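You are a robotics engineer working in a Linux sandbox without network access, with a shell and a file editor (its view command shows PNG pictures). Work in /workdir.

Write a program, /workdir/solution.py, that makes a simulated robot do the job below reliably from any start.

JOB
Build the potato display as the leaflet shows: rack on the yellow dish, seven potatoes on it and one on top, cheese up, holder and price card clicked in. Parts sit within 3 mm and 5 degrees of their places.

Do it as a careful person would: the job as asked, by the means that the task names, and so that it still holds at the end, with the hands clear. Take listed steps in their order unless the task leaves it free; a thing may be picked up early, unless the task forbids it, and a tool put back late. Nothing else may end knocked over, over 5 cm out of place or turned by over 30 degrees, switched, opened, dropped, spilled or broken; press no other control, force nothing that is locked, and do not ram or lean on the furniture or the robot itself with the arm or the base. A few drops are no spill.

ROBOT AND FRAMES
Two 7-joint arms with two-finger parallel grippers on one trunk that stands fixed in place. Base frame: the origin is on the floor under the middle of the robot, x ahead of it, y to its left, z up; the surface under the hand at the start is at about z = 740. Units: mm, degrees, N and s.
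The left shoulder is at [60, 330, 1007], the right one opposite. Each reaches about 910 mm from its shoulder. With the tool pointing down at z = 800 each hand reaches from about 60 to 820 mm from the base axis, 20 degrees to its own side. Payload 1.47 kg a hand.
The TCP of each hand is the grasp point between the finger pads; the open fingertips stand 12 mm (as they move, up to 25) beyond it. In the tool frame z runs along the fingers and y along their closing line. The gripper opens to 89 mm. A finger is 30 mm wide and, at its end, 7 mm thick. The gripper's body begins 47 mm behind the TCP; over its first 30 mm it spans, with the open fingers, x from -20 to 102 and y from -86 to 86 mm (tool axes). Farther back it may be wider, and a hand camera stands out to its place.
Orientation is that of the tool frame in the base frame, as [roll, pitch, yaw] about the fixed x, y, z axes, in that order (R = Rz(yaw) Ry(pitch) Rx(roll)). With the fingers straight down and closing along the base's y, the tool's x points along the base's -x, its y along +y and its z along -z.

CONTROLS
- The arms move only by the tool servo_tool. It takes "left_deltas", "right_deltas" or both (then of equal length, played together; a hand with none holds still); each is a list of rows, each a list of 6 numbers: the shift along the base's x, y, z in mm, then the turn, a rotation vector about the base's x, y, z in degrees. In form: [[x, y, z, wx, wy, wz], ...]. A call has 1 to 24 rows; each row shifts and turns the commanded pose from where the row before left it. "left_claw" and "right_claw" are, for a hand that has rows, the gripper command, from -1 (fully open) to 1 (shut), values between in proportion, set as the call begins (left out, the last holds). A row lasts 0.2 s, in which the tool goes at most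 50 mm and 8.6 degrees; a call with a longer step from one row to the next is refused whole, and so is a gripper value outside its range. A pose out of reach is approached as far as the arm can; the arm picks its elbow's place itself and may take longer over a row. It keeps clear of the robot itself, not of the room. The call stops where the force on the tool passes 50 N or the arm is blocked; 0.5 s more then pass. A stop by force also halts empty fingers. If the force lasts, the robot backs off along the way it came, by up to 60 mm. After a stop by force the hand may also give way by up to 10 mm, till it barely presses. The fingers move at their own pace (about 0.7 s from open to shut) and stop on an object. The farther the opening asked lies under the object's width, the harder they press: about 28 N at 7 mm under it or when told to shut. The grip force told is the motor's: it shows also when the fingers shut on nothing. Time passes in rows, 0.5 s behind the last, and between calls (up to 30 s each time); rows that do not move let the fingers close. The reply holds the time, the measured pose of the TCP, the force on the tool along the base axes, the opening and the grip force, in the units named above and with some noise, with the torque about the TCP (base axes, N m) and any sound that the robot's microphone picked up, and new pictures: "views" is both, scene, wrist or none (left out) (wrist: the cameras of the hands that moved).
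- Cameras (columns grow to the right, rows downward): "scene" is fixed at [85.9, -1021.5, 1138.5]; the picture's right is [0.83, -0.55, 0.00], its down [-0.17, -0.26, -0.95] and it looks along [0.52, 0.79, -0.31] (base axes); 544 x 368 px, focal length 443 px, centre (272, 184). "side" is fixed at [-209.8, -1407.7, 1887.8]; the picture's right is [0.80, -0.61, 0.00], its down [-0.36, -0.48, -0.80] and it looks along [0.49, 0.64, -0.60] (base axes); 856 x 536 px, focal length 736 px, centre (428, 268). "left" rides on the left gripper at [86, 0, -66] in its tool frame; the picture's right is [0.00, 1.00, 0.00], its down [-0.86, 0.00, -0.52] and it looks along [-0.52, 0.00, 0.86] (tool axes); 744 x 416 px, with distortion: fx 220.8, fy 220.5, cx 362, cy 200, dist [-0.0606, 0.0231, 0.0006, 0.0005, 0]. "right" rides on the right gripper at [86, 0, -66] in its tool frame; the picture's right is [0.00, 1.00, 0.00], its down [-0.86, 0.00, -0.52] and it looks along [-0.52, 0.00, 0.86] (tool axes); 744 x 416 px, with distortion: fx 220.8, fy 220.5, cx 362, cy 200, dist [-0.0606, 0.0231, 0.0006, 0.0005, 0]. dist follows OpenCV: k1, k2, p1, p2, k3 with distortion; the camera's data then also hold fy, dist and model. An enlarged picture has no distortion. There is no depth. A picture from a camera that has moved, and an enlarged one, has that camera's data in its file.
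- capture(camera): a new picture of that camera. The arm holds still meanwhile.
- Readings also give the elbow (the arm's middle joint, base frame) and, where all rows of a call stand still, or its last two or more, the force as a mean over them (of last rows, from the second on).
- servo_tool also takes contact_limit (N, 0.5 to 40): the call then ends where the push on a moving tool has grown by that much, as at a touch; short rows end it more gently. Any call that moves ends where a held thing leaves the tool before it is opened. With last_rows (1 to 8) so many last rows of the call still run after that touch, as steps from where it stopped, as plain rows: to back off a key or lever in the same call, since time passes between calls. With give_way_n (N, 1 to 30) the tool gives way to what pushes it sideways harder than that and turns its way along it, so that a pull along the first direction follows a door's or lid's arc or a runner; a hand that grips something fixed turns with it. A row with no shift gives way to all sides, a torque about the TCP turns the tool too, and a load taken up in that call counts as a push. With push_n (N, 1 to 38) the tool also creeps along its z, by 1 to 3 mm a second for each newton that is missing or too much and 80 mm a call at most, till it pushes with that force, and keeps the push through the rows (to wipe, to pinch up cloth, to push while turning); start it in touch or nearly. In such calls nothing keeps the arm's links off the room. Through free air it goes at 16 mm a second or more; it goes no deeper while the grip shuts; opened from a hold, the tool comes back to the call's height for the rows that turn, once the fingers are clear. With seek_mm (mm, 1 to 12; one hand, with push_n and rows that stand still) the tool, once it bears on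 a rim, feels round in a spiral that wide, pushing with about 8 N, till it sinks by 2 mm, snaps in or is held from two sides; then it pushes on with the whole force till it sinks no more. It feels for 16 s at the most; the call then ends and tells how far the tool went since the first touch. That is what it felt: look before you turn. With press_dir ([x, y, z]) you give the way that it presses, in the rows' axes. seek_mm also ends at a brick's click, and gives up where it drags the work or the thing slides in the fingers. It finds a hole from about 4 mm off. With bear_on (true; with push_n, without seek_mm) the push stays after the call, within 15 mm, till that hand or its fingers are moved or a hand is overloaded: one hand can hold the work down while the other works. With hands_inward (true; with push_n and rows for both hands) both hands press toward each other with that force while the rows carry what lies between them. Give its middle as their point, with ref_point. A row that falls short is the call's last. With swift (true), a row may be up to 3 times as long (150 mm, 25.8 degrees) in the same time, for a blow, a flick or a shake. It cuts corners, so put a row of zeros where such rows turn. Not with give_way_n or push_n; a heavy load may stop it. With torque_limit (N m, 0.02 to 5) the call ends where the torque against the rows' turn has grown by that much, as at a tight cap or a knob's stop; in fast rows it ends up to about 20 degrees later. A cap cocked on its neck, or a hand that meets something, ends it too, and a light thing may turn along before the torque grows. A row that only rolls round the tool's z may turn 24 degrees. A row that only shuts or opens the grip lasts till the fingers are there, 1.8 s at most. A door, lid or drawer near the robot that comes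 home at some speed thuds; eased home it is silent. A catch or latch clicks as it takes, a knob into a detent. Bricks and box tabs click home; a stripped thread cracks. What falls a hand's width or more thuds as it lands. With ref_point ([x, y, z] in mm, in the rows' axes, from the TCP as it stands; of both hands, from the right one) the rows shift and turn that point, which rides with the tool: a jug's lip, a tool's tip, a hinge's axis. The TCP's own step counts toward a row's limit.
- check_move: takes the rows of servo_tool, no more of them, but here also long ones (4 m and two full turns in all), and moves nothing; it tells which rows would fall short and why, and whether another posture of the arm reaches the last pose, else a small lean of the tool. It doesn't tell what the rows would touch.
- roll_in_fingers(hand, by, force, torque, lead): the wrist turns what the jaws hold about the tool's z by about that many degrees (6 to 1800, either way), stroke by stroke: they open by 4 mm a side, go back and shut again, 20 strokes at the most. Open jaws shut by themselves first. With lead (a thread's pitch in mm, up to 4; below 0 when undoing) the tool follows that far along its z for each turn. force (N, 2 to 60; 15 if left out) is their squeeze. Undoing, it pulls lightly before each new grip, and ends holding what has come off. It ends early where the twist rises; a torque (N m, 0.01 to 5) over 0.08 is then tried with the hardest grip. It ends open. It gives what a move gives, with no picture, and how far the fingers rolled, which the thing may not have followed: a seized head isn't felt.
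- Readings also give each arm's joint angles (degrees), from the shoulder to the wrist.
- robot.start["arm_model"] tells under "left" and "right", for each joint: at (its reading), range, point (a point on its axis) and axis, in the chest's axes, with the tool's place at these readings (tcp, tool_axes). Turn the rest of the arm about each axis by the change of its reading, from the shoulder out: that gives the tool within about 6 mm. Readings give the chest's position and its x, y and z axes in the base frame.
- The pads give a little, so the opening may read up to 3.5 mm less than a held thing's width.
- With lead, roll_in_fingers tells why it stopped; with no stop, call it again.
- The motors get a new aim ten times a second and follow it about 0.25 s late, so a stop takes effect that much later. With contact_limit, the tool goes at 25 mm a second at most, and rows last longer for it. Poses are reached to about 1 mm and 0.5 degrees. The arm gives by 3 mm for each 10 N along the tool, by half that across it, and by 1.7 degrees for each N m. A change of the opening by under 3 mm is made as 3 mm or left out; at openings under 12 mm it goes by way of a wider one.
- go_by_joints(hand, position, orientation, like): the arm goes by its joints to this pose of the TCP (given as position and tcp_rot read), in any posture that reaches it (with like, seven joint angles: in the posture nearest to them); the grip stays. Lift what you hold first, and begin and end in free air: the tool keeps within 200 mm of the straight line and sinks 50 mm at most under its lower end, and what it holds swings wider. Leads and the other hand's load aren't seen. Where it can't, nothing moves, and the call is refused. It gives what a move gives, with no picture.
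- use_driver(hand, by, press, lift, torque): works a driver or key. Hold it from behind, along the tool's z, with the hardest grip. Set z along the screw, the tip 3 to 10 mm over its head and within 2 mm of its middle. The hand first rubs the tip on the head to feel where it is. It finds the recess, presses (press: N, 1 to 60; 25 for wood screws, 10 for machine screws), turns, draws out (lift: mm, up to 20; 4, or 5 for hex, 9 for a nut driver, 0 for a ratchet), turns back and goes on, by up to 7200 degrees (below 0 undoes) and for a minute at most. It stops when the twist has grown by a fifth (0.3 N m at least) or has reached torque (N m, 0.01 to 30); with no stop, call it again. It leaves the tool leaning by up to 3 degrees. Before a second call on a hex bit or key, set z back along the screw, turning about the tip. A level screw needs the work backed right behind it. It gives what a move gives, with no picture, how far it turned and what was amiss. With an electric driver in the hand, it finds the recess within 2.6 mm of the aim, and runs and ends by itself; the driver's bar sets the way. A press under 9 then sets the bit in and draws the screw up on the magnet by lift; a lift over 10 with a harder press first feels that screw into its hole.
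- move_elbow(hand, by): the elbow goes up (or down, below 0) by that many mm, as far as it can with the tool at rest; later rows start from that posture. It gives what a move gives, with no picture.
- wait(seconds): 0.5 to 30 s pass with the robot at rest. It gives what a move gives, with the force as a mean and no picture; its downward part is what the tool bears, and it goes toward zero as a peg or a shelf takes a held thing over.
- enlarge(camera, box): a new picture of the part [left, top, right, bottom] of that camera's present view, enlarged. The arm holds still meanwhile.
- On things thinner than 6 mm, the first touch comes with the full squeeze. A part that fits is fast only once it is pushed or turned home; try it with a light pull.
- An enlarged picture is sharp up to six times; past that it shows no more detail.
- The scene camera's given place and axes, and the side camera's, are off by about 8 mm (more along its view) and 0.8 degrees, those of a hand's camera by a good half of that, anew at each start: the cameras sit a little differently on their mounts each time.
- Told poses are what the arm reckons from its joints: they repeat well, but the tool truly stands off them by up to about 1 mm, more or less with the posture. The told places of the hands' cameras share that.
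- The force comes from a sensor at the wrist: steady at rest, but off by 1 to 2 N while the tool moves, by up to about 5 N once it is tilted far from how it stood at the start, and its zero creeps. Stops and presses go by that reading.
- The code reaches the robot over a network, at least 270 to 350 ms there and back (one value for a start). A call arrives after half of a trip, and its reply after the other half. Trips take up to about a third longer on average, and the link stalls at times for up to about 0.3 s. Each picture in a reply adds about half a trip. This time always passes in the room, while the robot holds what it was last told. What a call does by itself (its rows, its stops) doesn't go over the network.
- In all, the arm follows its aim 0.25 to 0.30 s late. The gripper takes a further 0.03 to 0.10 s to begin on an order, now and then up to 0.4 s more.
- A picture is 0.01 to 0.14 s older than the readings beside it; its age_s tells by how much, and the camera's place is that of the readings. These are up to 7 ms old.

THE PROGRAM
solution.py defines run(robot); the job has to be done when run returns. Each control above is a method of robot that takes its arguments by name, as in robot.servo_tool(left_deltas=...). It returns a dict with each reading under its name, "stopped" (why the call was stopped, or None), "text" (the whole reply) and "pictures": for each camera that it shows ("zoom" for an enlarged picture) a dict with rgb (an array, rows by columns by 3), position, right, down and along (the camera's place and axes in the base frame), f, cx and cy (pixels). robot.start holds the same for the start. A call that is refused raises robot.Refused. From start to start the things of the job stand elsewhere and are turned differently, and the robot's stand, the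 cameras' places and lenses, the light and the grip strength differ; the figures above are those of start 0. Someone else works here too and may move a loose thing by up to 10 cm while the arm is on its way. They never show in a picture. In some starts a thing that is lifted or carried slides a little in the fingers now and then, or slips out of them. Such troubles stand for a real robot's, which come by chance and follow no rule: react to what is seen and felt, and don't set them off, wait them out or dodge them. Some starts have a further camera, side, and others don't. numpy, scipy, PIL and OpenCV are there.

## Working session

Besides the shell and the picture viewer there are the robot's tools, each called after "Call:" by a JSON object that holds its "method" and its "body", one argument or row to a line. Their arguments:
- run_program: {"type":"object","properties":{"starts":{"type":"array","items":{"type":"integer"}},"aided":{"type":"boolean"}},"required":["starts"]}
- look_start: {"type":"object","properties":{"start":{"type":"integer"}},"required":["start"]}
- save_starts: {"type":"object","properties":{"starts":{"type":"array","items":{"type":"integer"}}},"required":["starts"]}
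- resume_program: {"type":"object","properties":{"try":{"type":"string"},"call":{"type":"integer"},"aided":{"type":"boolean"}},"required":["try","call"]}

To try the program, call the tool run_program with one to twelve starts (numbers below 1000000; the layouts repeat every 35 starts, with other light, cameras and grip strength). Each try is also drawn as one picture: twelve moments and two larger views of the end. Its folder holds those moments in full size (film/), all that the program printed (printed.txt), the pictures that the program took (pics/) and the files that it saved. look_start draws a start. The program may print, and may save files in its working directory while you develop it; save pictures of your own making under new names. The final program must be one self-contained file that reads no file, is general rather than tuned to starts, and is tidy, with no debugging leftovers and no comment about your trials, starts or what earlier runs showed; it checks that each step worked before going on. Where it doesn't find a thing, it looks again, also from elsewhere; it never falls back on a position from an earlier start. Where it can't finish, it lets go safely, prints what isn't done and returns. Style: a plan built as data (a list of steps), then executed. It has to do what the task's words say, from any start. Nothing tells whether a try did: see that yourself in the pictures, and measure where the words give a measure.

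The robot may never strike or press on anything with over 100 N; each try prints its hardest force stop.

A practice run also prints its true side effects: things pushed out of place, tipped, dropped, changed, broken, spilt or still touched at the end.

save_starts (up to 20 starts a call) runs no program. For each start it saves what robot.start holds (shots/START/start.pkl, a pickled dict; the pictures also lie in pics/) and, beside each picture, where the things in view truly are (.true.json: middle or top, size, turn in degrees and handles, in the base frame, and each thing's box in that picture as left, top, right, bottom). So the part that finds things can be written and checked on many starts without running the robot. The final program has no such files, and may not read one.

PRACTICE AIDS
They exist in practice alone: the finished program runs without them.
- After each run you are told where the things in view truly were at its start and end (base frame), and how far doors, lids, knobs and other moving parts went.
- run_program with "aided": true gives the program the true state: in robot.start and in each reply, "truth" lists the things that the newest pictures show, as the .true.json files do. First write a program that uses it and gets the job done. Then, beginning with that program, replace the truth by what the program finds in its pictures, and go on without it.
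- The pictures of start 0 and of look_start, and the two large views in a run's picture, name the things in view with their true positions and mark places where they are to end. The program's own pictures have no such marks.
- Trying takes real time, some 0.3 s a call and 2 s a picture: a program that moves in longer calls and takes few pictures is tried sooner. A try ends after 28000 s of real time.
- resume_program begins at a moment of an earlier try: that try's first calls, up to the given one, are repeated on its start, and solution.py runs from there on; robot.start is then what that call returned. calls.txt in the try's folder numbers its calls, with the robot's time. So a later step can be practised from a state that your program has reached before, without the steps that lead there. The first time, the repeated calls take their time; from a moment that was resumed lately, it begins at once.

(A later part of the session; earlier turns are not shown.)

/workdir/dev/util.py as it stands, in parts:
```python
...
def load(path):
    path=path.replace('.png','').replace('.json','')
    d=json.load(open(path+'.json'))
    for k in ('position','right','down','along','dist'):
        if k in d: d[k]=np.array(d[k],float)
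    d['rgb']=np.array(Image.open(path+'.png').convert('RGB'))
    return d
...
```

```bash
cd /workdir/dev; sed -n 1,300p p6_job.py
```

```text
# ---------------------------------------------------------------- the job

class Job:
    """What is known of the table, and for each step of the plan a way to do it and a way to check it."""

    def __init__(self, robot):
        self.left, self.right = Hand(robot, 'left'), Hand(robot, 'right')
        self.height = 935
        self.dish = self.rack = self.rack_in_dish = self.block = self.holder = self.found = None
        self.dish_home = self.block_home = self.block_goal = self.table_edge = None
        self.tray = None
        self.calibrated, self.begun, self.filled, self.ruled_out = set(), set(), set(), []
        self.attempt = 0

    def close_enough(self, pose, place, shift, angle):
        """Whether a part sits on its place; the bounds widen a little with each attempt."""
        slack = 1 + 0.2 * min(self.attempt, 4)
        return pose is not None and apart(pose, place) < shift * slack and angle_between(pose, place) < angle * slack

    def park(self, hand):
        if apart(hand.aim, PARKING[hand.name]) > 5:
            hand.travel(PARKING[hand.name], self.height, width=None if hand.holds else OPEN)
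        if hand.twist > 35 and not hand.holds:
            hand.straighten()

    def make_ready(self, hand):
        """Gets the other hand out of the way, and this arm out of a twisted posture."""
        self.park(self.left if hand is self.right else self.right)
        if hand.twist > 70 and not hand.holds:
            self.park(hand)

    # ---- looking for things

    def candidates(self, known, spot, farthest):
        """Where a thing was last seen, and then where wide pictures from several viewpoints suggest that it is."""
        if known is not None:
            yield known
        for eye, tilt in VIEWPOINTS:
            self.make_ready(self.right)
            self.right.travel(self.right.eye_at(eye, 0, tilt), self.height)
            yield from [pose for pose in spot(self.right.picture()) if 330 < pose[0, 3] < farthest][:2]

    def overhead(self, pose, height, half):
        self.make_ready(self.right)
        self.right.travel(self.right.eye_over(pose[:3, 3], height), self.height)
        return self.right.close_up(pose[:3, 3], half)

    def find_dish(self):
        """Measures the dish from above and returns the picture."""
        for guess in self.candidates(self.dish, spot_dish, 820):
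            for _ in range(3):
                view = self.overhead(guess, 310, 165)
                dish = see_dish(view, guess)
                if dish is None:
                    break
                if apart(dish, guess) < 12:
                    self.dish = dish
                    return view
                guess = dish
        raise Trouble('the dish is not to be seen')

    def find_rack_on_dish(self):
        view, rack = self.find_dish(), None
        if self.rack_in_dish is not None:
            rack = see_rack(view, nearby(self.dish @ self.rack_in_dish, x=(4, 2), y=(4, 2)), count_cells=False)
        if rack is None:
            rack = see_rack(view, nearby(self.dish @ RACK_SEAT, x=(12, 2), y=(12, 2), yaw=(6, 1.5)))
        if rack is None or rack[2, 3] < RIM_Z - 15:
            return None
        self.rack, self.rack_in_dish = rack, inv(self.dish) @ rack
        return rack

    def confirm_rack(self, view):
        rack = see_rack(view, nearby(self.rack, x=(4, 2), y=(4, 2)), count_cells=False)
        need(rack is not None and apart(rack, self.rack) < 3 and angle_between(rack, self.rack) < 2.5, 'the rack is not where it was')
        self.rack = rack

    def find_rack_on_table(self):
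        for guess in self.candidates(None, spot_rack, 820):
            rack = see_lying_rack(self.overhead(guess, 330, 185), guess)
            if rack is not None:
                self.table_edge = self.table_edge or rack[1, 3] - 140
                return rack
        raise Trouble('the rack is not to be seen')

    def find_block(self):
        """Measures the block from above and returns the picture."""
        for guess in self.candidates(self.block, spot_block, 990):
            self.make_ready(self.right)
            self.right.travel(self.right.eye_over(guess[:3, 3] - (45, 0, 0), 330), self.height)
            view = self.right.close_up(shifted(guess, z=35)[:3, 3], 135)
            block = see_block(view, guess)
            if block is not None:
                self.block = block
                return view
        raise Trouble('the block is not to be seen')

    def potato_near(self, hand, guess, radius=30):
        return see_potato(hand.close_up(guess[:3, 3], radius + 20), any_way_round(guess), radius)[0]

    def fallen_potato(self, blob):
        """Looks at a yellow thing from all round for the cheese of a potato that lies on its side."""
        hand = min(self.left, self.right, key=lambda hand: hand.stretch(blob @ tool((0, 0, 0), 0)))
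        self.make_ready(hand)
        for facing in hand.bearing(blob) + np.array([150, 90, 30, -30, -90, -150]):
            pose = hand.easiest([hand.eye_on(blob[:3, 3], 270, facing, tilt) for tilt in (-8, 0, 10)], REACH)
            if hand.stretch(pose) < REACH + 10:
                hand.travel(pose, pose[2, 3])
                potato = see_potato(hand.close_up(blob[:3, 3] - (0, 0, 15), 50), on_its_side(blob, facing), 25)[0]
                if potato is not None:
                    return potato
        self.ruled_out.append(blob)
        return None

    def spare_among(self, hand, blobs, wanted):
        """The potatoes among the wanted yellow things, upright ones first, each with what stands round it."""
        def crowd(blob):
            return [other for other in blobs if other is not blob and apart(other, blob) < 80]

        doubtful = []
        for blob in sorted(wanted, key=lambda blob: (len(crowd(blob)), norm(blob[:3, 3] - self.right.shoulder))):
            potato = self.potato_near(hand, blob)
            if potato is None:
                doubtful.append(blob)
            elif potato[2, 3] < blob[2, 3] + 45:
                others = [other for other in blobs if other is not blob and apart(other, blob) >= 80]
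                for other in crowd(blob):
                    seen = self.potato_near(hand, other)
                    others += [other, other @ level(0, 0, 0, 90)] if seen is None else [seen]
                yield potato, others
        for blob in doubtful:
            if all(apart(blob, other) > 20 for other in self.ruled_out):
                potato = self.fallen_potato(blob)
                if potato is not None:
                    yield potato, [other for other in blobs if other is not blob]

    def loose_potatoes(self):
        """Potatoes beside the dish, from one viewpoint after another."""
        for hand, eye, tilt in [(self.left, eye, 31) for eye in LOOKOUTS] + [(self.right, *view) for view in VIEWPOINTS]:
            self.make_ready(hand)
            hand.travel(hand.eye_at(eye, 0, tilt), self.height)
            blobs = [pose for pose in spot_potatoes(hand.picture(), POTATO_Z)
                     if 300 < pose[0, 3] < 790 and norm(pose[:2, 3] - eye[:2]) < 380 and not self.behind_dish(pose, eye)]
            if self.tray is None:
                self.tray = find_tray(blobs)
            if self.tray is not None:
                yield from self.spare_among(hand, blobs, [blob for blob in blobs if blob[1, 3] < self.tray[1, 3] + 220])
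        self.ruled_out = []

    def behind_dish(self, blob, eye):
        """Whether the line of sight to a yellow thing meets the dish or what lies on it."""
        if self.dish is None:
            return False
        part = (RIM_Z + 45 - blob[2, 3]) / (eye[2] - blob[2, 3])
        return beyond_rim(self.dish, line(blob[:3, 3], blob[:3, 3] + part * (eye - blob[:3, 3]), 4)).min() < 5

    def stray_potatoes(self, name):
        """Potatoes on the rack that fill no place, beginning with one that has just missed its own."""
        seated = [self.place(other) for other in self.filled]
        if self.found is not None:
            yield self.found, seated
        blobs = [blob for blob in spot_potatoes(self.find_dish(), self.place('middle')[2, 3])
                 if beyond_rim(self.dish, blob[:3, 3]) < 0 and all(apart(blob, place) > 30 for place in seated)]
        for potato, others in self.spare_among(self.right, blobs, blobs):
            yield potato, others + seated

    # ---- the cameras

    def camera_known(self, name):
        return name in self.calibrated

    def calibrate(self, name):
        """Finds how a hand's camera sits on its mount by looking at one potato from five sides."""
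        potato = need(next((potato for potato, _ in self.loose_potatoes() if tilt_of(potato) < 10), None), 'no potato is to be seen')
        hand = self.left if name == 'left' else self.right
        self.make_ready(hand)
        potato, sightings = upright(potato, POTATO_Z), []
        for facing, tilt, distance, side in CALIBRATION_VIEWS:
            pose = hand.eye_on(potato[:3, 3], distance, hand.bearing(potato) / 2 + facing, tilt) @ level(0, side, 0)
            if hand.stretch(pose) < REACH:
                hand.travel(pose, 900 if sightings else self.height)
                view = hand.close_up(potato[:3, 3], 55)
                seen, points, pixels = see_potato(view, any_way_round(potato), 35)
                if seen is not None:
                    potato = upright(seen, POTATO_Z)
                    sightings.append((view, points, pixels))
        need(len(sightings) >= 4, 'the potato was not seen from enough sides')
        mount, _, misfit = solve_mount(sightings, potato)
        need(misfit < 0.3, 'the pictures of the potato disagree')
        hand.mount = mount
        self.calibrated.add(name)

    # ---- the dish and the rack

    def card_tilts(self, rack):
        """The tilts of the hand with which it can bring the card to the holder of a rack."""
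        seat = shifted(card_seat(rack), z=22)
        return [tilt for tilt in (25, 35, 45, 55) if self.right.stretch(card_grip(seat, tilt)) <= REACH + 3]

    def within_reach(self, dish):
        rack = dish @ RACK_SEAT
        hovers = [rack @ tool((x, y, z + 40), 0) for x, y, z in PLACES.values()]
        return bool(self.card_tilts(rack)) and all(self.right.stretch(hover) <= REACH + 8 for hover in hovers)

    def dish_in_reach(self):
        self.find_dish()
        return self.within_reach(self.dish)

    def draw_dish(self):
        """Hooks two fingertips into the dish and draws it toward the robot."""
        hand, dish = self.right, self.dish
        self.dish_home = dish if self.dish_home is None else self.dish_home
        way = next((way for way in range(0, 200, 2) if self.within_reach(dish @ level(0, 3 - way, 0))), None)
        hook = dish @ tool((0, -90, -14), 90)
        hand.travel(shifted(hook, z=45), self.height, width=50)
        need(hand.push(hook, 5, 8), 'the fingers met the dish on their way in')
        need(hand.push(dish @ tool((0, -HOOK_REACH - need(way, 'the dish is too far off'), -14), 90), 5, 25), 'the dish sticks')
        self.dish = dish @ level(0, -way, 0)
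        hand.go(self.dish @ tool((0, -90, -14), 90), step=10)
        hand.rise(self.height, width=OPEN)

    def rack_sits(self):
        self.found = self.find_rack_on_dish() if 'rack' in self.begun else None
        return self.close_enough(self.found, self.dish @ RACK_SEAT, 1.0, 1.0) and self.found[2, 3] < self.dish[2, 3] + 6.5

    def choose_tab(self, rack, seat):
        """The tab and the side to hold the rack by, so that the arm is at ease at both ends of the way."""
        def strain(choice):
            grips = [shifted(tab_grip(pose, *choice), z=40) for pose in (rack, seat)]
            return sum(max(0, self.right.stretch(grip) - 600) * 3 + 0.05 * self.right.stretch(grip)
                       + max(0, self.right.wrist_turn(grip) - 130) for grip in grips)

        return sorted(itertools.product((1, -1), (1, -1)), key=strain)[self.attempt // 3 % 2]

    def set_rack(self):
        hand, seat, self.rack_in_dish = self.right, self.dish @ RACK_SEAT, None
        if not hand.holds:
            rack = self.find_rack_on_table() if self.found is None else self.found
            grip = tab_grip(rack, *self.choose_tab(rack, seat))
            hand.travel(shifted(grip, z=40), self.height, width=30)
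            again = see_rack(hand.picture(), nearby(rack, x=(4, 2), y=(4, 2)), FLAT, count_cells=False)
            need(again is not None and apart(again, rack) < 3, 'the rack is not where it was')
            need(hand.push(grip, 5, 8), 'the fingers met the rack on their way down')
            hand.take(rack, 0.8, 3.5, 'rack')
            self.begun.add('rack')
        centre = hand.load[:3, 3]
        if apart(hand.source, seat) > 30:
            hand.rise(self.height, step=20)
            hand.go(hand.under(hand.carrying_to(seat), self.height), step=30, spin=7, pivot=centre)
        hand.go(shifted(hand.carrying_to(seat), z=32), step=15, pivot=centre)
        for rise in (12, 3):
            view = hand.picture()
            need(dish_still_at(view, self.dish), 'the dish is not where it was')
            hand.seen_holding(see_rack(view, hand.slid((6, 1.5), (10, 1.25)), count_cells=False), 'rack')
            hand.settle(shifted(hand.carrying_to(seat), z=rise))
        hand.push(shifted(hand.carrying_to(seat), z=-1.5), 1, 6)
        hand.let_go(14)
        hand.rise(self.height, step=20)
        hand.let_go(OPEN)

    # ---- the potatoes

    def place(self, name):
        return upright(self.rack) @ level(*PLACES[name])

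    def potato_sits(self, name):
        self.found = None
        self.filled.discard(name)
        if name in self.begun and not self.right.holds:
            need(self.find_rack_on_dish(), 'the rack is not seen on the dish')
            potato = self.potato_near(self.right, self.place(name))
            if potato is not None and (name != 'top' or potato[2, 3] > self.place(name)[2, 3] - 15):
                self.found = potato
        if self.close_enough(self.found, self.place(name), 1.5, 2.5):
            self.filled.add(name)
        return name in self.filled

    def room_for(self, hand, pose, width, others):
        """Whether a hand reaches a pose from above and keeps clear of potatoes, dish, leaflet and pouches there."""
        plumb, half = tool(pose[:3, 3], facing_of(pose)), width / 2
        fingers = apply(plumb, [(x, side * (half + out), 0) for x in (-15, 0, 15) for side in (-1, 1) for out in (0, 9)])
        knuckles = apply(plumb, [(x, side * (half + 25), 0) for x in (-15, 15) for side in (-1, 1)])
        camera = apply(pose, [(102, y, -47) for y in (-25, 25)])
        ahead, aside = (camera - self.tray[:3, 3])[:, :2].T
        beside_dish = pose[2, 3] < RIM_Z
        return (hand.stretch(shifted(pose, z=45)) < REACH + (-15 if beside_dish else 10) and hand.wrist_turn(pose) < 170
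                and clear_of(others, fingers)
                and not (beside_dish and (beyond_rim(self.dish, np.r_[knuckles, camera]).min() < 2 or aside.max() > 215
                                          or (ahead - 0.35 * (camera[:, 2] - 827)).max() > 180)))

    def take_potato(self, potato, grip):
        hand, hold = grip.hand, tool((0, 0, 0), grip.spin, grip.tilt)
        self.make_ready(hand)
        hand.travel(shifted(stance(potato) @ hold, z=45), self.height, width=grip.width)
        if grip.spin == 0 or tilt_of(potato) < 40:
            seen = self.potato_near(hand, potato, 22)
            need(seen is not None and apart(seen, potato) < 10, 'the potato is not where it was')
            potato = seen
```

```bash
cd /workdir/dev; sed -n 300,600p p6_job.py; cat lib.py rep.py res.sh ed.py hist.py
```

```text
            potato = seen
        hand.settle(shifted(stance(potato) @ hold, z=25))
        need(hand.push(stance(potato) @ hold, 5, 6), 'the fingers met something on their way down')
        hand.take(potato, 47, grip.width - 7, 'potato')

    def move_aside(self, hand, others):
        """Sets the potato in a hand down, as upright as may be, where there is room and the right hand reaches."""
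        def release(spot, facing):
            return min((tool(spot, facing, tilt) for tilt in range(-10, 46, 5)), key=lambda pose: tilt_of(pose @ hand.load))

        spots = [apply(self.tray, (x, y, POTATO_GRIP[2])) for x, y in FREE_SPOTS]
        spots = [spot for spot in spots if all(norm(spot[:2] - other[:2, 3]) > 82 for other in others)
                 and beyond_rim(self.dish, spot) > 75 and self.right.stretch(tool(spot + (0, 0, 45), 0)) < REACH - 20]
        facings = [0, 30, -30, 60, -60, 90, -90]
        if tilt_of(hand.source) < 40:
            facings = facing_of(hand.aim) - wrap(yaw_of(hand.source), 180) + np.array([0, 180, 90, -90])
        poses = (release(spot, facing) for spot in spots for facing in facings)
        width = min(OPEN, hand.load_width + 12)
        pose = need(next((pose for pose in poses if self.room_for(hand, pose, width, others)), None), 'there is no free spot')
        hand.travel(shifted(pose, z=10), 860 if hand.source[2, 3] < RIM_Z and apart(pose, hand.aim) < 260 else self.height, step=30)
        hand.push(shifted(pose, z=-12), 2, 3)
        hand.let_go(width)
        hand.go(shifted(hand.aim, z=45), step=15)

    def fetch_potato(self, name):
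        """Takes a potato across its width in the right hand; one that cannot be taken so is first moved aside."""
        for _ in range(5):
            strays = self.stray_potatoes(name) if name in self.begun else []
            choices = ((potato, others, grip) for potato, others in itertools.chain(strays, self.loose_potatoes())
                       for grip in potato_grips(potato, self.left, self.right)
                       if self.room_for(grip.hand, stance(potato) @ tool((0, 0, 0), grip.spin, grip.tilt), grip.width, others))
            potato, others, grip = need(next(choices, None), 'no potato is to be had')
            self.found = None
            self.take_potato(potato, grip)
            if grip.hand is self.right and grip.spin % 180 == 0 and grip.tilt == 0 and tilt_of(potato) < 15:
                return
            self.move_aside(grip.hand, others)
        raise Trouble('no potato comes to lie where the right hand can take it')

    def set_potato(self, name):
        hand = self.right
        if not hand.holds:
            self.fetch_potato(name)
        self.begun.add(name)
        hand.travel(shifted(hand.carrying_to(self.place(name)), z=45), self.height - 20, step=30)
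        need(hand.holds, 'the potato has left the fingers')
        self.confirm_rack(hand.picture())
        expected = hand.pose @ hand.load
        hand.seen_holding(see_potato(hand.close_up(expected[:3, 3], 38), leaning(expected), 14)[0], 'potato')
        hand.settle(shifted(hand.carrying_to(self.place(name)), z=4))
        hand.push(shifted(hand.carrying_to(self.place(name)), z=-1.5), 1.5, 3)
        hand.let_go(62)
        hand.go(shifted(hand.aim, z=45), step=15)

    # ---- the block

    def card_tilt(self, card):
        """The tilt that serves best for taking a card and for setting it in, and how far it stretches the arm to take it."""
        return min((self.right.stretch(shifted(card_grip(card, tilt), z=50)), tilt) for tilt in self.card_tilts(self.rack) or [55])[::-1]

    def handy(self, block, margin=0):
        holder = shifted(stem_grip(block @ HOLDER_STAND, 30), z=50)
        return max(self.card_tilt(block @ CARD_STAND)[1], self.right.stretch(holder)) <= REACH - margin

    def block_in_reach(self):
        self.found = self.find_block()
        return self.handy(self.block)

    def take_holder(self, view, tilts):
        hand = self.right
        holder = need(see_standing(view, self.block @ HOLDER_STAND, holder_model), 'the holder is not seen in the block')
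        grip = hand.easiest([stem_grip(holder, tilt) for tilt in tilts], REACH - 10)
        hand.travel(holder @ level(0, -32, 12) @ inv(holder) @ grip, self.height, width=44)
        guesses = nearby(holder, x=(9, 1.5), y=(9, 1.5))
        view = hand.picture()
        seen = see_outline([(view, holder_model(view, holder, 26), lightness)], guesses, FLAT, least=0.4)
        need(seen is not None and apart(seen, holder) < 6, 'the holder is not where it was')
        need(hand.push(grip, 5, 8), 'the fingers met something on their way to the holder')
        hand.take(holder, 9, 14, 'holder')

    def leave_holder(self):
        hand = self.right
        away = upright(hand.aim @ hand.load)[:3, :3] @ (0, -28, 14)
        hand.let_go(36)
        hand.go(shifted(hand.aim, *away), step=10)
        hand.rise(self.height, step=25)
        hand.let_go(OPEN)

    def draw_block(self):
        """Draws the block nearer by the holder's stem, in two pulls where the first needs a flat hand."""
        hand, block = self.right, self.block
        self.take_holder(self.found, (30, 45, 60))
        self.block_home = block if self.block_home is None else self.block_home
        goal = plan_draw(self.block_home, self.dish, self.table_edge, lambda pose: self.handy(pose, 12))
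        way = arc(block, need(goal, 'there is no room to draw the block nearer'), 8)
        if tilt_of(hand.aim) < 145:
            near = [hand.stretch(stem_grip(pose @ HOLDER_STAND, 30)) < 590 for pose in way] + [True]
            way = way[:near.index(True) + 1]
        grip = inv(block) @ hand.aim
        moved = hand.follow([pose @ grip for pose in way], contact_limit=15)
        self.block = upright(hand.aim @ inv(grip), BLOCK_Z)
        self.leave_holder()
        need(moved, 'the block sticks')

    def shove(self, thing, home, face, height, tilts, width):
        """Pushes a thing away to its home with two fingertips that bear on its near side."""
        hand = self.right
        poses = [thing @ level(0, -14, 0), thing] + arc(thing, home, 6)
        first, last = (min(tilts, key=lambda tilt: max(REACH - 15, hand.stretch(pose @ tool((0, -face, height), 90, tilt))))
                       for pose in (poses[0], home))
        way = [pose @ tool((0, -face, height), 90, tilt)
               for pose, tilt in zip(poses, np.linspace(first, max(first, last), len(poses)))]
        hand.travel(shifted(way[0], z=45), self.height, width=width)
        need(hand.push(way[0], 5, 6), 'the fingers met something on their way down')
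        hand.follow(way[1:], contact_limit=30)
        hand.go(shifted(hand.aim, *home[:3, :3] @ (0, -15, 10)), step=10)
        hand.rise(self.height, width=OPEN)

    def block_back(self):
        if self.block_home is None:
            return True
        self.find_block()
        return apart(self.block, self.block_home) < 25 + 5 * self.attempt and angle_between(self.block, self.block_home) < 20

    def return_block(self):
        self.shove(self.block, self.block_home, 40, -6, (10, 20, 30, 40, 50), OPEN)
        self.block = self.block_home

    def dish_back(self):
        return self.dish_home is None or (self.find_dish() and apart(self.dish, self.dish_home) < 35)

    def return_dish(self):
        self.shove(self.dish, self.dish_home, DISH_HALF + 16, -6, (30,), 60)
        self.dish = self.dish_home

    # ---- the holder and the card

    def click_in(self, line_up, depth, force, name):
        """Lines what is held up over its mouth by the cameras, and pushes it home."""
        hand = self.right
        for attempt in range(4):
            goal = hand.carrying_to(line_up(depth))
            hand.push(shifted(goal, z=-5), 1.5, force)
            if attempt > 0 and hand.pose[2, 3] > goal[2, 3] + 4 and hand.holds:
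                hand.send([[0] * 6] * 2, push_n=force, seek_mm=4, press_dir=[0, 0, -1])
                hand.aim = hand.pose
            if 'snap' in hand.reply['text']:
                return
            need(hand.holds, f'the {name} has left the fingers')
            hand.go(shifted(hand.aim, z=goal[2, 3] + depth + 9 - hand.aim[2, 3]), step=5)
        raise Trouble(f'the {name} does not click in')

    def holder_seat(self):
        return upright(self.rack) @ HOLDER_SEAT

    def holder_sits(self):
        if 'holder' not in self.begun or self.right.holds:
            return False
        need(self.find_rack_on_dish(), 'the rack is not seen on the dish')
        seat = self.holder_seat()
        view = self.right.close_up(apply(seat, (0, 0, 120)), 60)
        guesses = nearby(seat, x=(4, 2), y=(8, 2), z=(12, 3))
        self.holder = see_outline([(view, bar_model(view, seat, BAR[1][2]), blackness)], guesses, ('x', 'y', 'z', 'yaw'))
        return self.close_enough(self.holder, seat, 4, 4) and self.holder[2, 3] < seat[2, 3] + 3

    def line_up_holder(self, depth):
        """Measures the holder in the fingers where its grey tip shows against a potato, and brings it over the socket."""
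        hand = self.right
        for _ in range(3):
            hand.go(hand.carrying_to(self.place('back right') @ level(0, 6, 18)), step=15)
            expected = hand.pose @ hand.load
            wide, close = hand.picture(), hand.close_up(expected[:3, 3], 30)
            looks = [(wide, bar_model(wide, expected), blackness), (close, tip_model(close, expected), greyness)]
            hand.seen_holding(see_outline(looks, hand.slid((6, 1.5), (10, 1)), AXES, least=0.4), 'holder')
            hand.go(shifted(hand.carrying_to(self.holder_seat()), z=58), step=15)
            hand.settle(shifted(hand.carrying_to(self.holder_seat()), z=depth + 6))
            wide, expected = hand.picture(), hand.pose @ hand.load
            self.confirm_rack(wide)
            again = see_outline([(wide, bar_model(wide, expected), blackness)], hand.slid((6, 1.5), (0, 1)), AXES[:3], least=0.4)
            if again is not None and norm(again[:3, 3] - expected[:3, 3]) < 1:
                return self.holder_seat()
            hand.go(shifted(hand.aim, z=28), step=15)
        raise Trouble('the holder keeps sliding in the fingers')

    def set_holder(self):
        hand = self.right
        if not hand.holds:
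            need(self.find_rack_on_dish(), 'the rack is not seen on the dish')
            self.take_holder(self.find_block(), (30,))
            hand.go(shifted(hand.aim, z=35), step=8)
        self.begun.add('holder')
        hand.travel(shifted(hand.carrying_to(self.place('back right')), z=25), 985, step=30)
        self.click_in(self.line_up_holder, SOCKET[2], 16, 'holder')
        self.height = 990
        self.leave_holder()

    def watch_sign(self):
        """A picture of the holder's bar and the card from the left hand."""
        bar = apply(self.holder, (0, 0, 150))
        toward = np.degrees(np.arctan2(*(bar - self.left.shoulder)[1::-1]))
        eyes = [self.left.eye_at(bar - turn('z', toward) @ (back, 0, -130), toward + 168, -15) for back in range(280, 520, 20)]
        pose = self.left.easiest(eyes, REACH - 30)
        if apart(self.left.aim, pose) > 10:
            self.left.travel(pose, self.height)
        return self.left.close_up(bar, 75)

    def bar_in(self, view, free):
        look = view, holder_model(view, self.holder, 95), lightness
        return need(see_outline([look], nearby(self.holder, x=(6, 1.5), z=(6, 1.5)), free, least=0.4),
                    'the holder is not where it was')

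    def line_up_card(self, depth):
        """Measures the card against the bar in one picture, so that what the left arm is off drops out."""
        hand, seat = self.right, self.holder @ CARD_SEAT
        for _ in range(4):
            hand.pause()
            view, expected = self.watch_sign(), hand.pose @ hand.load
            bar = self.bar_in(view, ('x', 'z', 'pitch'))
            edges = card_model(view, expected, 0)
            card = see_outline([(view, edges[edges[:, 2] < 55], lightness)], hand.slid((8, 2), (12, 1.5)), ('x', 'z', 'pitch'))
            hand.seen_holding(None if card is None else self.holder @ inv(bar) @ card, 'card')
            hover = shifted(hand.carrying_to(seat), z=depth + 15)
            lined_up = apart(hand.pose @ hand.load, seat) < 0.6 and angle_between(hand.pose, hover) < 0.8
            hand.settle(hover)
            if lined_up:
                break
        return seat

    def card_sits(self):
        if 'card' not in self.begun or self.right.holds:
            return False
        view = self.watch_sign()
        seat = self.bar_in(view, ('x', 'z', 'pitch')) @ CARD_SEAT
        card = see_outline([(view, card_model(view, seat, 14), lightness)], nearby(seat, x=(4, 2), z=(12, 2)), ('x', 'z', 'pitch'))
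        self.found = card
        return self.close_enough(card, seat, 2.5, 3) and card[2, 3] < seat[2, 3] + 2

    def set_card(self):
        hand = self.right
        if not hand.holds:
            view = self.find_block()
            card = need(see_standing(view, self.block @ CARD_STAND, card_model), 'the card is not seen in the block')
            grip = card_grip(card, self.card_tilt(card)[0])
            hand.travel(shifted(grip, z=35), self.height, width=24)
            view = hand.picture()
            block = see_outline([(view, block_model(view, self.block), woodiness)], nearby(self.block, x=(9, 3), y=(9, 3)), FLAT, 3, 0.3)
            need(block is not None and apart(block, self.block) < 5, 'the block is not where it was')
            hand.settle(shifted(grip, z=25))
            need(hand.push(grip, 5, 4), 'the fingers met the card on their way down')
            hand.take(card, 0.8, 3.5, 'card')
            hand.go(shifted(hand.aim, z=45), step=8)
        self.begun.add('card')
        above = shifted(self.holder @ CARD_SEAT, z=30)
        if apart(hand.aim @ hand.load, above) > 60:
            hand.go(hand.carrying_to(above @ level(150, 0, 0)), step=30)
        hand.go(hand.carrying_to(above), step=20)
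        self.click_in(self.line_up_card, BAR[1][2] - CARD_SEAT[2, 3], 10, 'card')
        self.height = 1045
        hand.let_go(30)
        hand.go(shifted(hand.aim, *self.holder[:3, :3] @ (50, -5, 40)), step=15)
        hand.let_go(OPEN)

    # ---- ending a step

    def hands_clear(self):
        return all(not hand.holds and apart(hand.aim, PARKING[hand.name]) < 5 for hand in (self.left, self.right))

    def clear_hands(self):
        self.recover()
        self.park(self.left)
        self.park(self.right)

    def recover(self, for_good=False):
        """Puts what is held back where it was taken, and raises both hands."""
        for hand in (self.left, self.right):
            hand.pause()
            hand.aim = hand.pose
            if hand.holds:
                source = hand.carrying_to(hand.source)
                hand.travel(shifted(source, z=40), self.height)
                hand.push(shifted(source, z=-1), 3, 5)
                if for_good or hand.pose[2, 3] < source[2, 3] + 5:
                    hand.let_go(hand.load_width + 14)
            elif hand.load is not None or hand.read('width') < 10:
                hand.let_go(hand.read('width') + 20)
            if hand.aim[2, 3] < self.height:
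                hand.go(hand.aim @ level(0, 0, -30), step=10)
                hand.rise(self.height)
            if not hand.holds:
                hand.let_go(OPEN)
import glob as _g, os as _o
for _f in sorted(_g.glob(_o.path.dirname(_o.path.abspath(__file__))+'/p[0-9]*_*.py')): exec(compile(open(_f).read(),_f,'exec'))
from util import load, sheet, truth
from PIL import Image
import time, json, glob, os
np.set_printoptions(suppress=True,linewidth=170,precision=2)
def tr(p,name,near=None):
    T=[t for t in (p.get('truth') or []) if t['name']==name]
    if near is not None: T.sort(key=lambda t:np.hypot(*(np.array(t['centre'][:2])-near[:2])))
    return T[0] if T else None
def tcp_of(p): return frame(Rotation.from_euler('xyz',p['rot'],degrees=True).as_matrix(),p['tcp'])
def draw(view,pts,im=None,col=(0,255,0),k=1):
    if im is None: im=cv2.resize(view.rgb.astype('u1'),None,fx=k,fy=k,interpolation=cv2.INTER_CUBIC)
    for u,v in (view.project(np.reshape(pts,(-1,3)))+0.5)*k-0.5:
        if -5<u<5000 and -5<v<5000: cv2.circle(im,(int(u*16),int(v*16)),14,col,-1,cv2.LINE_AA,4)
    return im
def lv(f):
    p=load(f); return p,View(p,np.array(p['h_'+p['cam']]['mount']) if 'cam' in p else np.eye(4))
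def show(P): return 'None' if P is None else '(%.1f %.1f %.1f yaw %.1f tilt %.1f)' % (*P[:3, 3], yaw_of(P), tilt_of(P))
def brief(t): return None if t is None else (t['centre'], t['yaw'], t['tilt'])
def pics(run,n): return sorted(glob.glob(f'../runs/{run}/*{n}*.json'))
_M={}
def mount9(s):
    """rough mount for run 009 from potato pictures and the truth"""
    if s not in _M:
        S=[]
        for f in pics(f'009_start{s}','pot?_[ad]'):
            p=load(f); v=View(p); T=tcp_of(p); t=tr(p,'cheese potato',T[:3,3])
            if t is None or np.hypot(*(np.array(t['centre'][:2])-T[:2,3]))>8: continue
            c=np.array(t['centre'])+[0,0,21]; P,pts,seen=see_potato(v,any_way_round(level(*c)),30)
            if P is not None: S.append((v,apply(level(*c,t['yaw'])@level(0.6,1.4,0),pts),seen))
        r=least_squares(lambda x:np.r_[np.concatenate([(v.project(X,v.told@twist(x))-u).ravel()/4 for v,X,u in S]),x[3:]*8],np.zeros(6))
        _M[s]=twist(r.x)
    return _M[s]
def l9(s,n):
    p=load(f'../runs/009_start{s}/{n}'); return p,View(p,mount9(s))
import sys,glob,re,os
# short report of runs: rep.py 015
for d in sorted(glob.glob('/workdir/runs/%s_*'%sys.argv[1]),key=lambda d:int(d.split('start')[-1])):
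    if not os.path.exists(d+'/log.txt'): print(d,'no log'); continue
    L=open(d+'/log.txt').read().split('\n')
    offs=[eval(re.search(r'\[.*\]',l).group()) for l in L if 'OFF' in l and 'True' in l]
    print('==',os.path.basename(d),'acts',sum(l.startswith('ACT') for l in L),'worst off %.1f mm %.1f deg'%(max([(o[0]**2+o[1]**2)**.5 for o in offs]+[0]),max([max(map(abs,o[3:])) for o in offs]+[0])),L[-2][:40])
    n=0
    for l in L:
        m=re.search(r'in hand \w+ (\[.*\])',l)
        big=m and (max(map(abs,eval(m.group(1))[:3]))>3.5 or max(map(abs,eval(m.group(1))[3:]))>3)
        odd='GRIP' in l and not re.search(r'\((0|180), (0|20), 65\)',l)
        if 'TROUBLE' in l or ('OFF' in l and 'False' in l) or big or odd or ('!' in l and 'snap' not in l) or 'Error' in l:
            n+=1
            if n<=int(sys.argv[2]) if len(sys.argv)>2 else n<=10: print('  ',re.sub(r"'x', ",'',l.strip())[:190])
#!/bin/sh
# res.sh RUN STEP : debug build that resumes from a saved state
cd /workdir/dev; f=$(ls ../runs/$1/state_$2_*.pkl); echo $f
./mk.sh dbg.py; echo "RESUME = '$(base64 -w0 $f)'" >> ../solution.py
def sub(f,a,b,n=1):
    s=open(f).read(); assert s.count(a)>=1,(f,a); 
    if n==1: assert s.count(a)==1,(f,a,s.count(a))
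    open(f,'w').write(s.replace(a,b))
def between(f,a,b,new):
    s=open(f).read(); i=s.index(a); j=s.index(b,i+1) if b else len(s); open(f,'w').write(s[:i]+new+s[j:])
import sys,json,glob
# prints changes of the true state between pictures
run=sys.argv[1]; names=sys.argv[2].split(',') if len(sys.argv)>2 else ['potato']; zmax=float(sys.argv[3]) if len(sys.argv)>3 else 9999
seen=set()
for f in sorted(glob.glob(f'/workdir/runs/{run}/[0-9]*.json')):
    T=json.load(open(f)).get('truth') or []
    new=[]
    for t in T:
        if any(n in t['name'] for n in names) and t['centre'][2]<zmax:
            k=(t['name'],*t['centre'],t['tilt'])
            if not any(k[0]==s[0] and max(abs(a-b) for a,b in zip(k[1:],s[1:]))<=2 for s in seen): seen.add(k); new.append('%s %d %d %d y%d t%d'%(t['name'].split()[-1],*t['centre'],t['yaw'],t['tilt']))
    if new: print(f.split('/')[-1][:-5],'; '.join(new))
```

```bash
cd /workdir/runs/016_start2; ls | head -100; grep -n "holdersits" log.txt | head -20; tail -30 log.txt | cut -c1-220
```

```text
001_fetchpotato_lw.json
001_fetchpotato_lw.png
002_fetchpotato_lz.json
002_fetchpotato_lz.png
003_fallenpotato_lz.json
003_fallenpotato_lz.png
004_fallenpotato_lz.json
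004_fallenpotato_lz.png
005_fallenpotato_lz.json
005_fallenpotato_lz.png
006_fallenpotato_lz.json
006_fallenpotato_lz.png
007_takepotato_rz.json
007_takepotato_rz.png
008_fetchpotato_lw.json
008_fetchpotato_lw.png
009_fetchpotato_lz.json
009_fetchpotato_lz.png
010_takepotato_rz.json
010_takepotato_rz.png
011_setpotato_rw.json
011_setpotato_rw.png
012_setpotato_rz.json
012_setpotato_rz.png
013_finddish_rz.json
013_finddish_rz.png
014_potatosits_rz.json
014_potatosits_rz.png
015_findblock_rw.json
015_findblock_rw.png
016_findblock_rz.json
016_findblock_rz.png
017_takeholder_rw.json
017_takeholder_rw.png
018_findblock_rz.json
018_findblock_rz.png
019_takeholder_rw.json
019_takeholder_rw.png
020_findblock_rz.json
020_findblock_rz.png
021_takeholder_rw.json
021_takeholder_rw.png
022_findblock_rz.json
022_findblock_rz.png
023_finddish_rz.json
023_finddish_rz.png
024_findblock_rz.json
024_findblock_rz.png
025_takeholder_rw.json
025_takeholder_rw.png
026_lineupholder_rw.json
026_lineupholder_rw.png
027_lineupholder_rz.json
027_lineupholder_rz.png
028_lineupholder_rw.json
028_lineupholder_rw.png
029_finddish_rz.json
029_finddish_rz.png
030_holdersits_rz.json
030_holdersits_rz.png
031_finddish_rz.json
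031_finddish_rz.png
032_findblock_rz.json
032_findblock_rz.png
033_finddish_rz.json
033_finddish_rz.png
034_holdersits_rz.json
034_holdersits_rz.png
035_finddish_rz.json
035_finddish_rz.png
036_findblock_rz.json
036_findblock_rz.png
037_finddish_rz.json
037_finddish_rz.png
038_holdersits_rz.json
038_holdersits_rz.png
039_finddish_rz.json
039_finddish_rz.png
040_findblock_rz.json
040_findblock_rz.png
041_finddish_rz.json
041_finddish_rz.png
042_holdersits_rz.json
042_holdersits_rz.png
043_finddish_rz.json
043_finddish_rz.png
044_findblock_rz.json
044_findblock_rz.png
045_finddish_rz.json
045_finddish_rz.png
046_holdersits_rz.json
046_holdersits_rz.png
047_finddish_rz.json
047_finddish_rz.png
048_findblock_rz.json
048_findblock_rz.png
049_finddish_rz.json
049_finddish_rz.png
050_holdersits_rz.json
050_holdersits_rz.png
50:    030_holdersits_rz see_outline None 0.15 
59:    034_holdersits_rz see_outline None 0.09 
68:    038_holdersits_rz see_outline None 0.05 
77:    042_holdersits_rz see_outline None 0.05 
86:    046_holdersits_rz see_outline None 0.00 
95:    050_holdersits_rz see_outline None 0.00 
ACT holder clicked in #214 1090s R [16, 6, -5, 101, -2, 64, 12] [139, -312, 1294]
    043_finddish_rz see_dish (634.9 -228.6 811.3 yaw -93.6 tilt 0.0) 0.87 T(635 -228 776 yaw -94 tilt 0)
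    043_finddish_rz see_rack (635.7 -227.9 815.4 yaw -94.0 tilt 0.5) 0.77 T(636 -228 820 yaw -94 tilt 0)
    044_findblock_rz see_block (786.9 -516.7 768.0 yaw -124.5 tilt 0.0) 0.73 T(787 -515 754 yaw -125 tilt 0)
    044_findblock_rz see_outline None 0.21 
  TROUBLE #220 ['x', 'setholder', 'takeholder'] the holder is not seen in the block
    045_finddish_rz see_dish (634.9 -228.8 811.6 yaw -93.6 tilt 0.0) 0.88 T(635 -228 776 yaw -94 tilt 0)
    045_finddish_rz see_rack (635.7 -228.0 815.5 yaw -94.0 tilt 0.5) 0.74 T(636 -228 820 yaw -94 tilt 0)
    046_holdersits_rz see_outline None 0.00 
ACT holder clicked in #229 1108s R [15, 6, -4, 101, -2, 64, 12] [140, -312, 1293]
    047_finddish_rz see_dish (634.9 -228.8 811.5 yaw -93.6 tilt 0.0) 0.89 T(635 -228 776 yaw -94 tilt 0)
    047_finddish_rz see_rack (635.7 -228.0 815.6 yaw -94.0 tilt 0.5) 0.76 T(636 -228 820 yaw -94 tilt 0)
    048_findblock_rz see_block (786.7 -516.9 768.0 yaw -124.4 tilt 0.0) 0.72 T(787 -515 754 yaw -125 tilt 0)
    048_findblock_rz see_outline None 0.21 
  TROUBLE #235 ['x', 'setholder', 'takeholder'] the holder is not seen in the block
    049_finddish_rz see_dish (635.1 -228.8 811.4 yaw -93.6 tilt 0.0) 0.90 T(635 -228 776 yaw -94 tilt 0)
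    049_finddish_rz see_rack (635.8 -228.1 815.5 yaw -94.0 tilt 0.5) 0.75 T(636 -228 820 yaw -94 tilt 0)
    050_holdersits_rz see_outline None 0.00 
    051_findblock_rz see_block (786.8 -516.7 768.0 yaw -124.4 tilt 0.0) 0.73 T(787 -515 754 yaw -125 tilt 0)
ACT block back in its place #251 1137s R [-4, 18, -17, 95, 16, 50, -28] [195, -356, 1271]
    052_findblock_rz see_block (848.1 -541.3 768.0 yaw -102.1 tilt 0.0) 0.75 T(848 -541 754 yaw -102 tilt 0)
DONE block back in its place #260 1155s
    053_finddish_rz see_dish (634.7 -228.9 811.3 yaw -93.6 tilt 0.0) 0.89 T(635 -228 776 yaw -94 tilt 0)
ACT dish back in its place #263 1160s R [7, 6, 5, 101, -3, 64, 13] [141, -316, 1293]
    ! #265 returndish 1166s r [470.7, -218.5, 849.9] [1.4, -0.5, 1.4] 60.1 [-32, -8, 43, 156, -51, 3, 66] WRIST
    054_finddish_rz see_dish (682.2 -229.8 811.4 yaw -93.2 tilt 0.0) 0.93 T(683 -230 776 yaw -93 tilt 0)
DONE dish back in its place #272 1178s
ACT hands clear #272 1178s R [-16, 17, 31, 89, -12, 67, 17] [192, -339, 1274]
DONE hands clear #277 1186s
real 168 s
```

View /workdir/runs/016_start2/030_holdersits_rz.png

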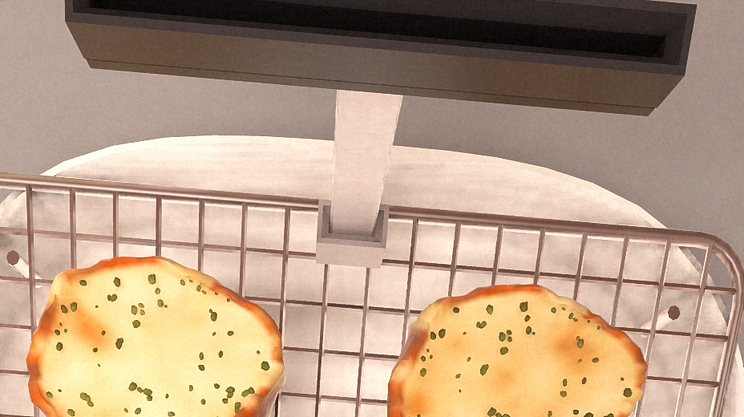

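View /workdir/runs/016_start2/029_finddish_rz.png

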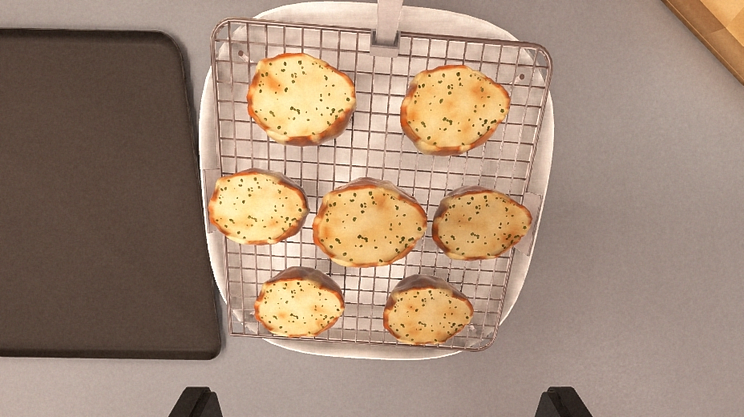

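```bash
cd /workdir/runs/016_start2; sed -n 1,52p log.txt | cut -c1-220; python3 -c "
import json
d=json.load(open('030_holdersits_rz.json'))
for t in d['truth']: print(t)
print(d['position'],d['along'])
"
```

```text
ACT potato on top #0 0s R [-99, -40, 86, 98, 43, 77, -18] [140, -156, 1235]
    joints #2 762s right [-14, -25, -1, 125, 3, 70, -16] [440.3, -420.7, 1079.5] None
    002_fetchpotato_lz see_potato None 0 T(701 -279 835 yaw -94 tilt 0)
    003_fallenpotato_lz see_potato None 0 T(701 -279 835 yaw -94 tilt 0)
    004_fallenpotato_lz see_potato None 0 T(701 -279 835 yaw -94 tilt 0)
    005_fallenpotato_lz see_potato None 0 T(701 -279 835 yaw -94 tilt 0)
    006_fallenpotato_lz see_potato (529.9 147.2 773.4 yaw -1.2 tilt 73.0) 29 T(524 167 765 yaw 8 tilt 73)
    GRIP (529.9 147.2 773.4 yaw -1.2 tilt 73.0) right (0, -10, 86)
    joints #23 803s left [0, -34, -10, 132, -4, 72, -8] [401.9, 399.8, 1079.5] None
    007_takepotato_rz see_potato (529.3 148.7 773.2 yaw -1.1 tilt 73.2) 34 T(524 167 765 yaw 8 tilt 73)
    009_fetchpotato_lz see_potato (514.7 -4.2 783.5 yaw 76.5 tilt 0.2) 39 T(516 -3 764 yaw 76 tilt 0)
    GRIP (514.7 -4.2 783.5 yaw 76.5 tilt 0.2) right (0, 0, 65)
    010_takepotato_rz see_potato (514.7 -2.0 784.8 yaw 76.5 tilt 0.1) 37 T(516 -3 764 yaw 76 tilt 0)
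    011_setpotato_rw see_rack (636.1 -228.1 815.3 yaw -94.0 tilt 0.3) 0.83 T(636 -228 820 yaw -94 tilt 0)
    012_setpotato_rz see_potato (636.1 -227.6 942.3 yaw -94.0 tilt 0.2) 32 T(635 -226 921 yaw -94 tilt 0)
    in hand potato [0.7, -0.4, 0.4, -0.1, 0.0, 0.0]
    013_finddish_rz see_dish (635.1 -228.8 811.3 yaw -93.6 tilt 0.0) 0.86 T(635 -228 776 yaw -94 tilt 0)
    013_finddish_rz see_rack (635.9 -228.1 815.3 yaw -94.0 tilt 0.6) 0.75 T(636 -228 820 yaw -94 tilt 0)
    014_potatosits_rz see_potato (635.9 -227.4 895.1 yaw -94.0 tilt 0.3) 39 T(634 -226 874 yaw -94 tilt 0)
    OFF potatosits [-0.7, -0.1, -0.6, -0.2, -0.2, 0.1] True
DONE potato on top #79 892s
    016_findblock_rz see_block (846.1 -543.8 768.0 yaw -102.1 tilt 0.0) 0.67 T(846 -544 754 yaw -102 tilt 0)
ACT block within reach #85 900s R [24, 25, -53, 100, 46, 44, -50] [215, -308, 1260]
    016_findblock_rz see_outline (856.2 -487.7 746.0 yaw -101.8 tilt 0.0) 0.83 
    017_takeholder_rw see_outline (855.7 -486.8 746.0 yaw -101.9 tilt 0.0) 0.71 
    018_findblock_rz see_block (785.0 -520.6 768.0 yaw -122.7 tilt 0.0) 0.64 T(785 -519 754 yaw -123 tilt 0)
ACT block within reach #99 925s R [30, 28, -60, 95, 39, 57, -42] [221, -291, 1254]
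    018_findblock_rz see_outline (817.1 -471.0 746.0 yaw -121.7 tilt 0.0) 0.99 
    019_takeholder_rw see_outline (816.9 -470.6 746.0 yaw -121.6 tilt 0.0) 0.60 
    020_findblock_rz see_block (784.7 -519.9 768.0 yaw -122.6 tilt 0.0) 0.61 T(785 -518 754 yaw -123 tilt 0)
ACT block within reach #113 947s R [29, 28, -60, 95, 40, 57, -42] [221, -292, 1254]
    020_findblock_rz see_outline (819.1 -469.5 746.0 yaw -124.6 tilt 0.0) 0.90 
    021_takeholder_rw see_outline (818.7 -469.9 746.0 yaw -124.4 tilt 0.0) 0.63 
    022_findblock_rz see_block (785.4 -517.8 768.0 yaw -124.2 tilt 0.0) 0.62 T(786 -516 754 yaw -125 tilt 0)
DONE block within reach #127 971s
ACT holder clicked in #127 971s R [30, 28, -61, 95, 40, 57, -42] [222, -290, 1253]
    023_finddish_rz see_dish (634.9 -228.9 811.5 yaw -93.6 tilt 0.0) 0.87 T(635 -228 776 yaw -94 tilt 0)
    023_finddish_rz see_rack (635.8 -228.3 815.6 yaw -94.0 tilt 0.4) 0.77 T(636 -228 820 yaw -94 tilt 0)
    joints #132 983s right [-14, -25, -1, 126, 3, 70, -15] [439.6, -420.3, 1079.4] None
    024_findblock_rz see_block (785.8 -517.7 768.0 yaw -124.3 tilt 0.0) 0.69 T(786 -516 754 yaw -125 tilt 0)
    024_findblock_rz see_outline (822.9 -468.2 746.0 yaw -125.5 tilt 0.0) 0.91 
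    025_takeholder_rw see_outline (821.6 -470.0 746.0 yaw -125.4 tilt 0.0) 0.67 
    027_lineupholder_rz see_outline (703.7 -282.2 874.4 yaw -94.1 tilt 1.5) 0.78 
    in hand holder [0.4, -3.4, 0.4, -1.3, 0.0, 0.1]
    028_lineupholder_rw see_rack (635.2 -228.3 815.0 yaw -94.0 tilt 0.4) 0.45 T(636 -228 820 yaw -94 tilt 0)
    028_lineupholder_rw see_outline (742.7 -234.5 846.2 yaw -94.0 tilt 0.3) 0.72 
    ! #160 clickin 1024s r [736.9, -234.7, 901.1] [-1.0, -0.9, 8.6] 12.1 [16, 28, -8, 103, -10, 19, 23] heard: snap
    029_finddish_rz see_dish (634.8 -228.9 811.4 yaw -93.6 tilt 0.0) 0.86 T(635 -228 776 yaw -94 tilt 0)
    029_finddish_rz see_rack (635.6 -228.2 815.6 yaw -94.0 tilt 0.4) 0.75 T(636 -228 820 yaw -94 tilt 0)
    030_holdersits_rz see_outline None 0.15 
ACT holder clicked in #169 1036s R [16, 6, -5, 101, -2, 64, 12] [139, -312, 1294]
    031_finddish_rz see_dish (635.0 -228.8 811.5 yaw -93.6 tilt 0.0) 0.88 T(635 -228 776 yaw -94 tilt 0)
{'name': 'square yellow dish', 'centre': [635.0, -228.0, 776.0], 'size': [270.0, 270.0, 71.0], 'yaw': -94.0, 'tilt': 0, 'foot_top_z': [740.0, 811.0]}
{'name': 'potato rack', 'centre': [636.0, -228.0, 820.0], 'size': [237.0, 235.0, 51.0], 'yaw': -94.0, 'tilt': 0, 'foot_top_z': [795.0, 845.0]}
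{'name': 'cheese potato', 'centre': [701.0, -279.0, 835.0], 'size': [67.0, 53.0, 40.0], 'yaw': -94.0, 'tilt': 0, 'foot_top_z': [815.0, 855.0]}
{'name': 'cheese potato', 'centre': [707.0, -183.0, 835.0], 'size': [67.0, 53.0, 40.0], 'yaw': -94.0, 'tilt': 0, 'foot_top_z': [815.0, 855.0]}
{'name': 'cheese potato', 'centre': [634.0, -226.0, 874.0], 'size': [67.0, 53.0, 40.0], 'yaw': -94.0, 'tilt': 0, 'foot_top_z': [855.0, 894.0]}
{'name': 'cheese potato', 'centre': [629.0, -304.0, 835.0], 'size': [67.0, 53.0, 40.0], 'yaw': -94.0, 'tilt': 0, 'foot_top_z': [815.0, 855.0]}
{'name': 'cheese potato', 'centre': [634.0, -228.0, 835.0], 'size': [67.0, 53.0, 40.0], 'yaw': -94.0, 'tilt': 0, 'foot_top_z': [815.0, 855.0]}
{'name': 'cheese potato', 'centre': [561.0, -271.0, 835.0], 'size': [67.0, 53.0, 40.0], 'yaw': -94.0, 'tilt': 0, 'foot_top_z': [815.0, 855.0]}
{'name': 'cheese potato', 'centre': [640.0, -150.0, 835.0], 'size': [67.0, 53.0, 40.0], 'yaw': -94.0, 'tilt': 0, 'foot_top_z': [815.0, 855.0]}
{'name': 'cheese potato', 'centre': [567.0, -173.0, 835.0], 'size': [67.0, 53.0, 40.0], 'yaw': -94.0, 'tilt': 0, 'foot_top_z': [815.0, 855.0]}
{'name': 'card holder', 'centre': [744.0, -235.0, 881.0], 'size': [97.0, 9.0, 131.0], 'yaw': -94.0, 'tilt': 0, 'foot_top_z': [815.0, 946.0]}
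{'name': 'cheese potato price card', 'centre': [754.0, -563.0, 781.0], 'size': [90.0, 2.0, 70.0], 'yaw': -125.0, 'tilt': 0, 'foot_top_z': [746.0, 816.0]}
{'name': 'uncapped kale pouch', 'centre': [607.0, 350.0, 806.0], 'size': [88.0, 36.0, 124.0], 'yaw': -87.0, 'tilt': 0, 'foot_top_z': [744.0, 868.0]}
{'name': 'uncapped carrot pouch', 'centre': [607.0, 470.0, 806.0], 'size': [88.0, 36.0, 124.0], 'yaw': -93.0, 'tilt': 0, 'foot_top_z': [744.0, 868.0]}
{'name': 'uncapped kale pouch', 'centre': [677.0, 350.0, 806.0], 'size': [88.0, 36.0, 124.0], 'yaw': -92.0, 'tilt': 0, 'foot_top_z': [744.0, 868.0]}
{'name': 'uncapped carrot pouch', 'centre': [677.0, 470.0, 806.0], 'size': [88.0, 36.0, 124.0], 'yaw': -88.0, 'tilt': 0, 'foot_top_z': [744.0, 868.0]}
[672.1, -228.1, 1121.8] [-0.3579, 0.0003, -0.9337]
```

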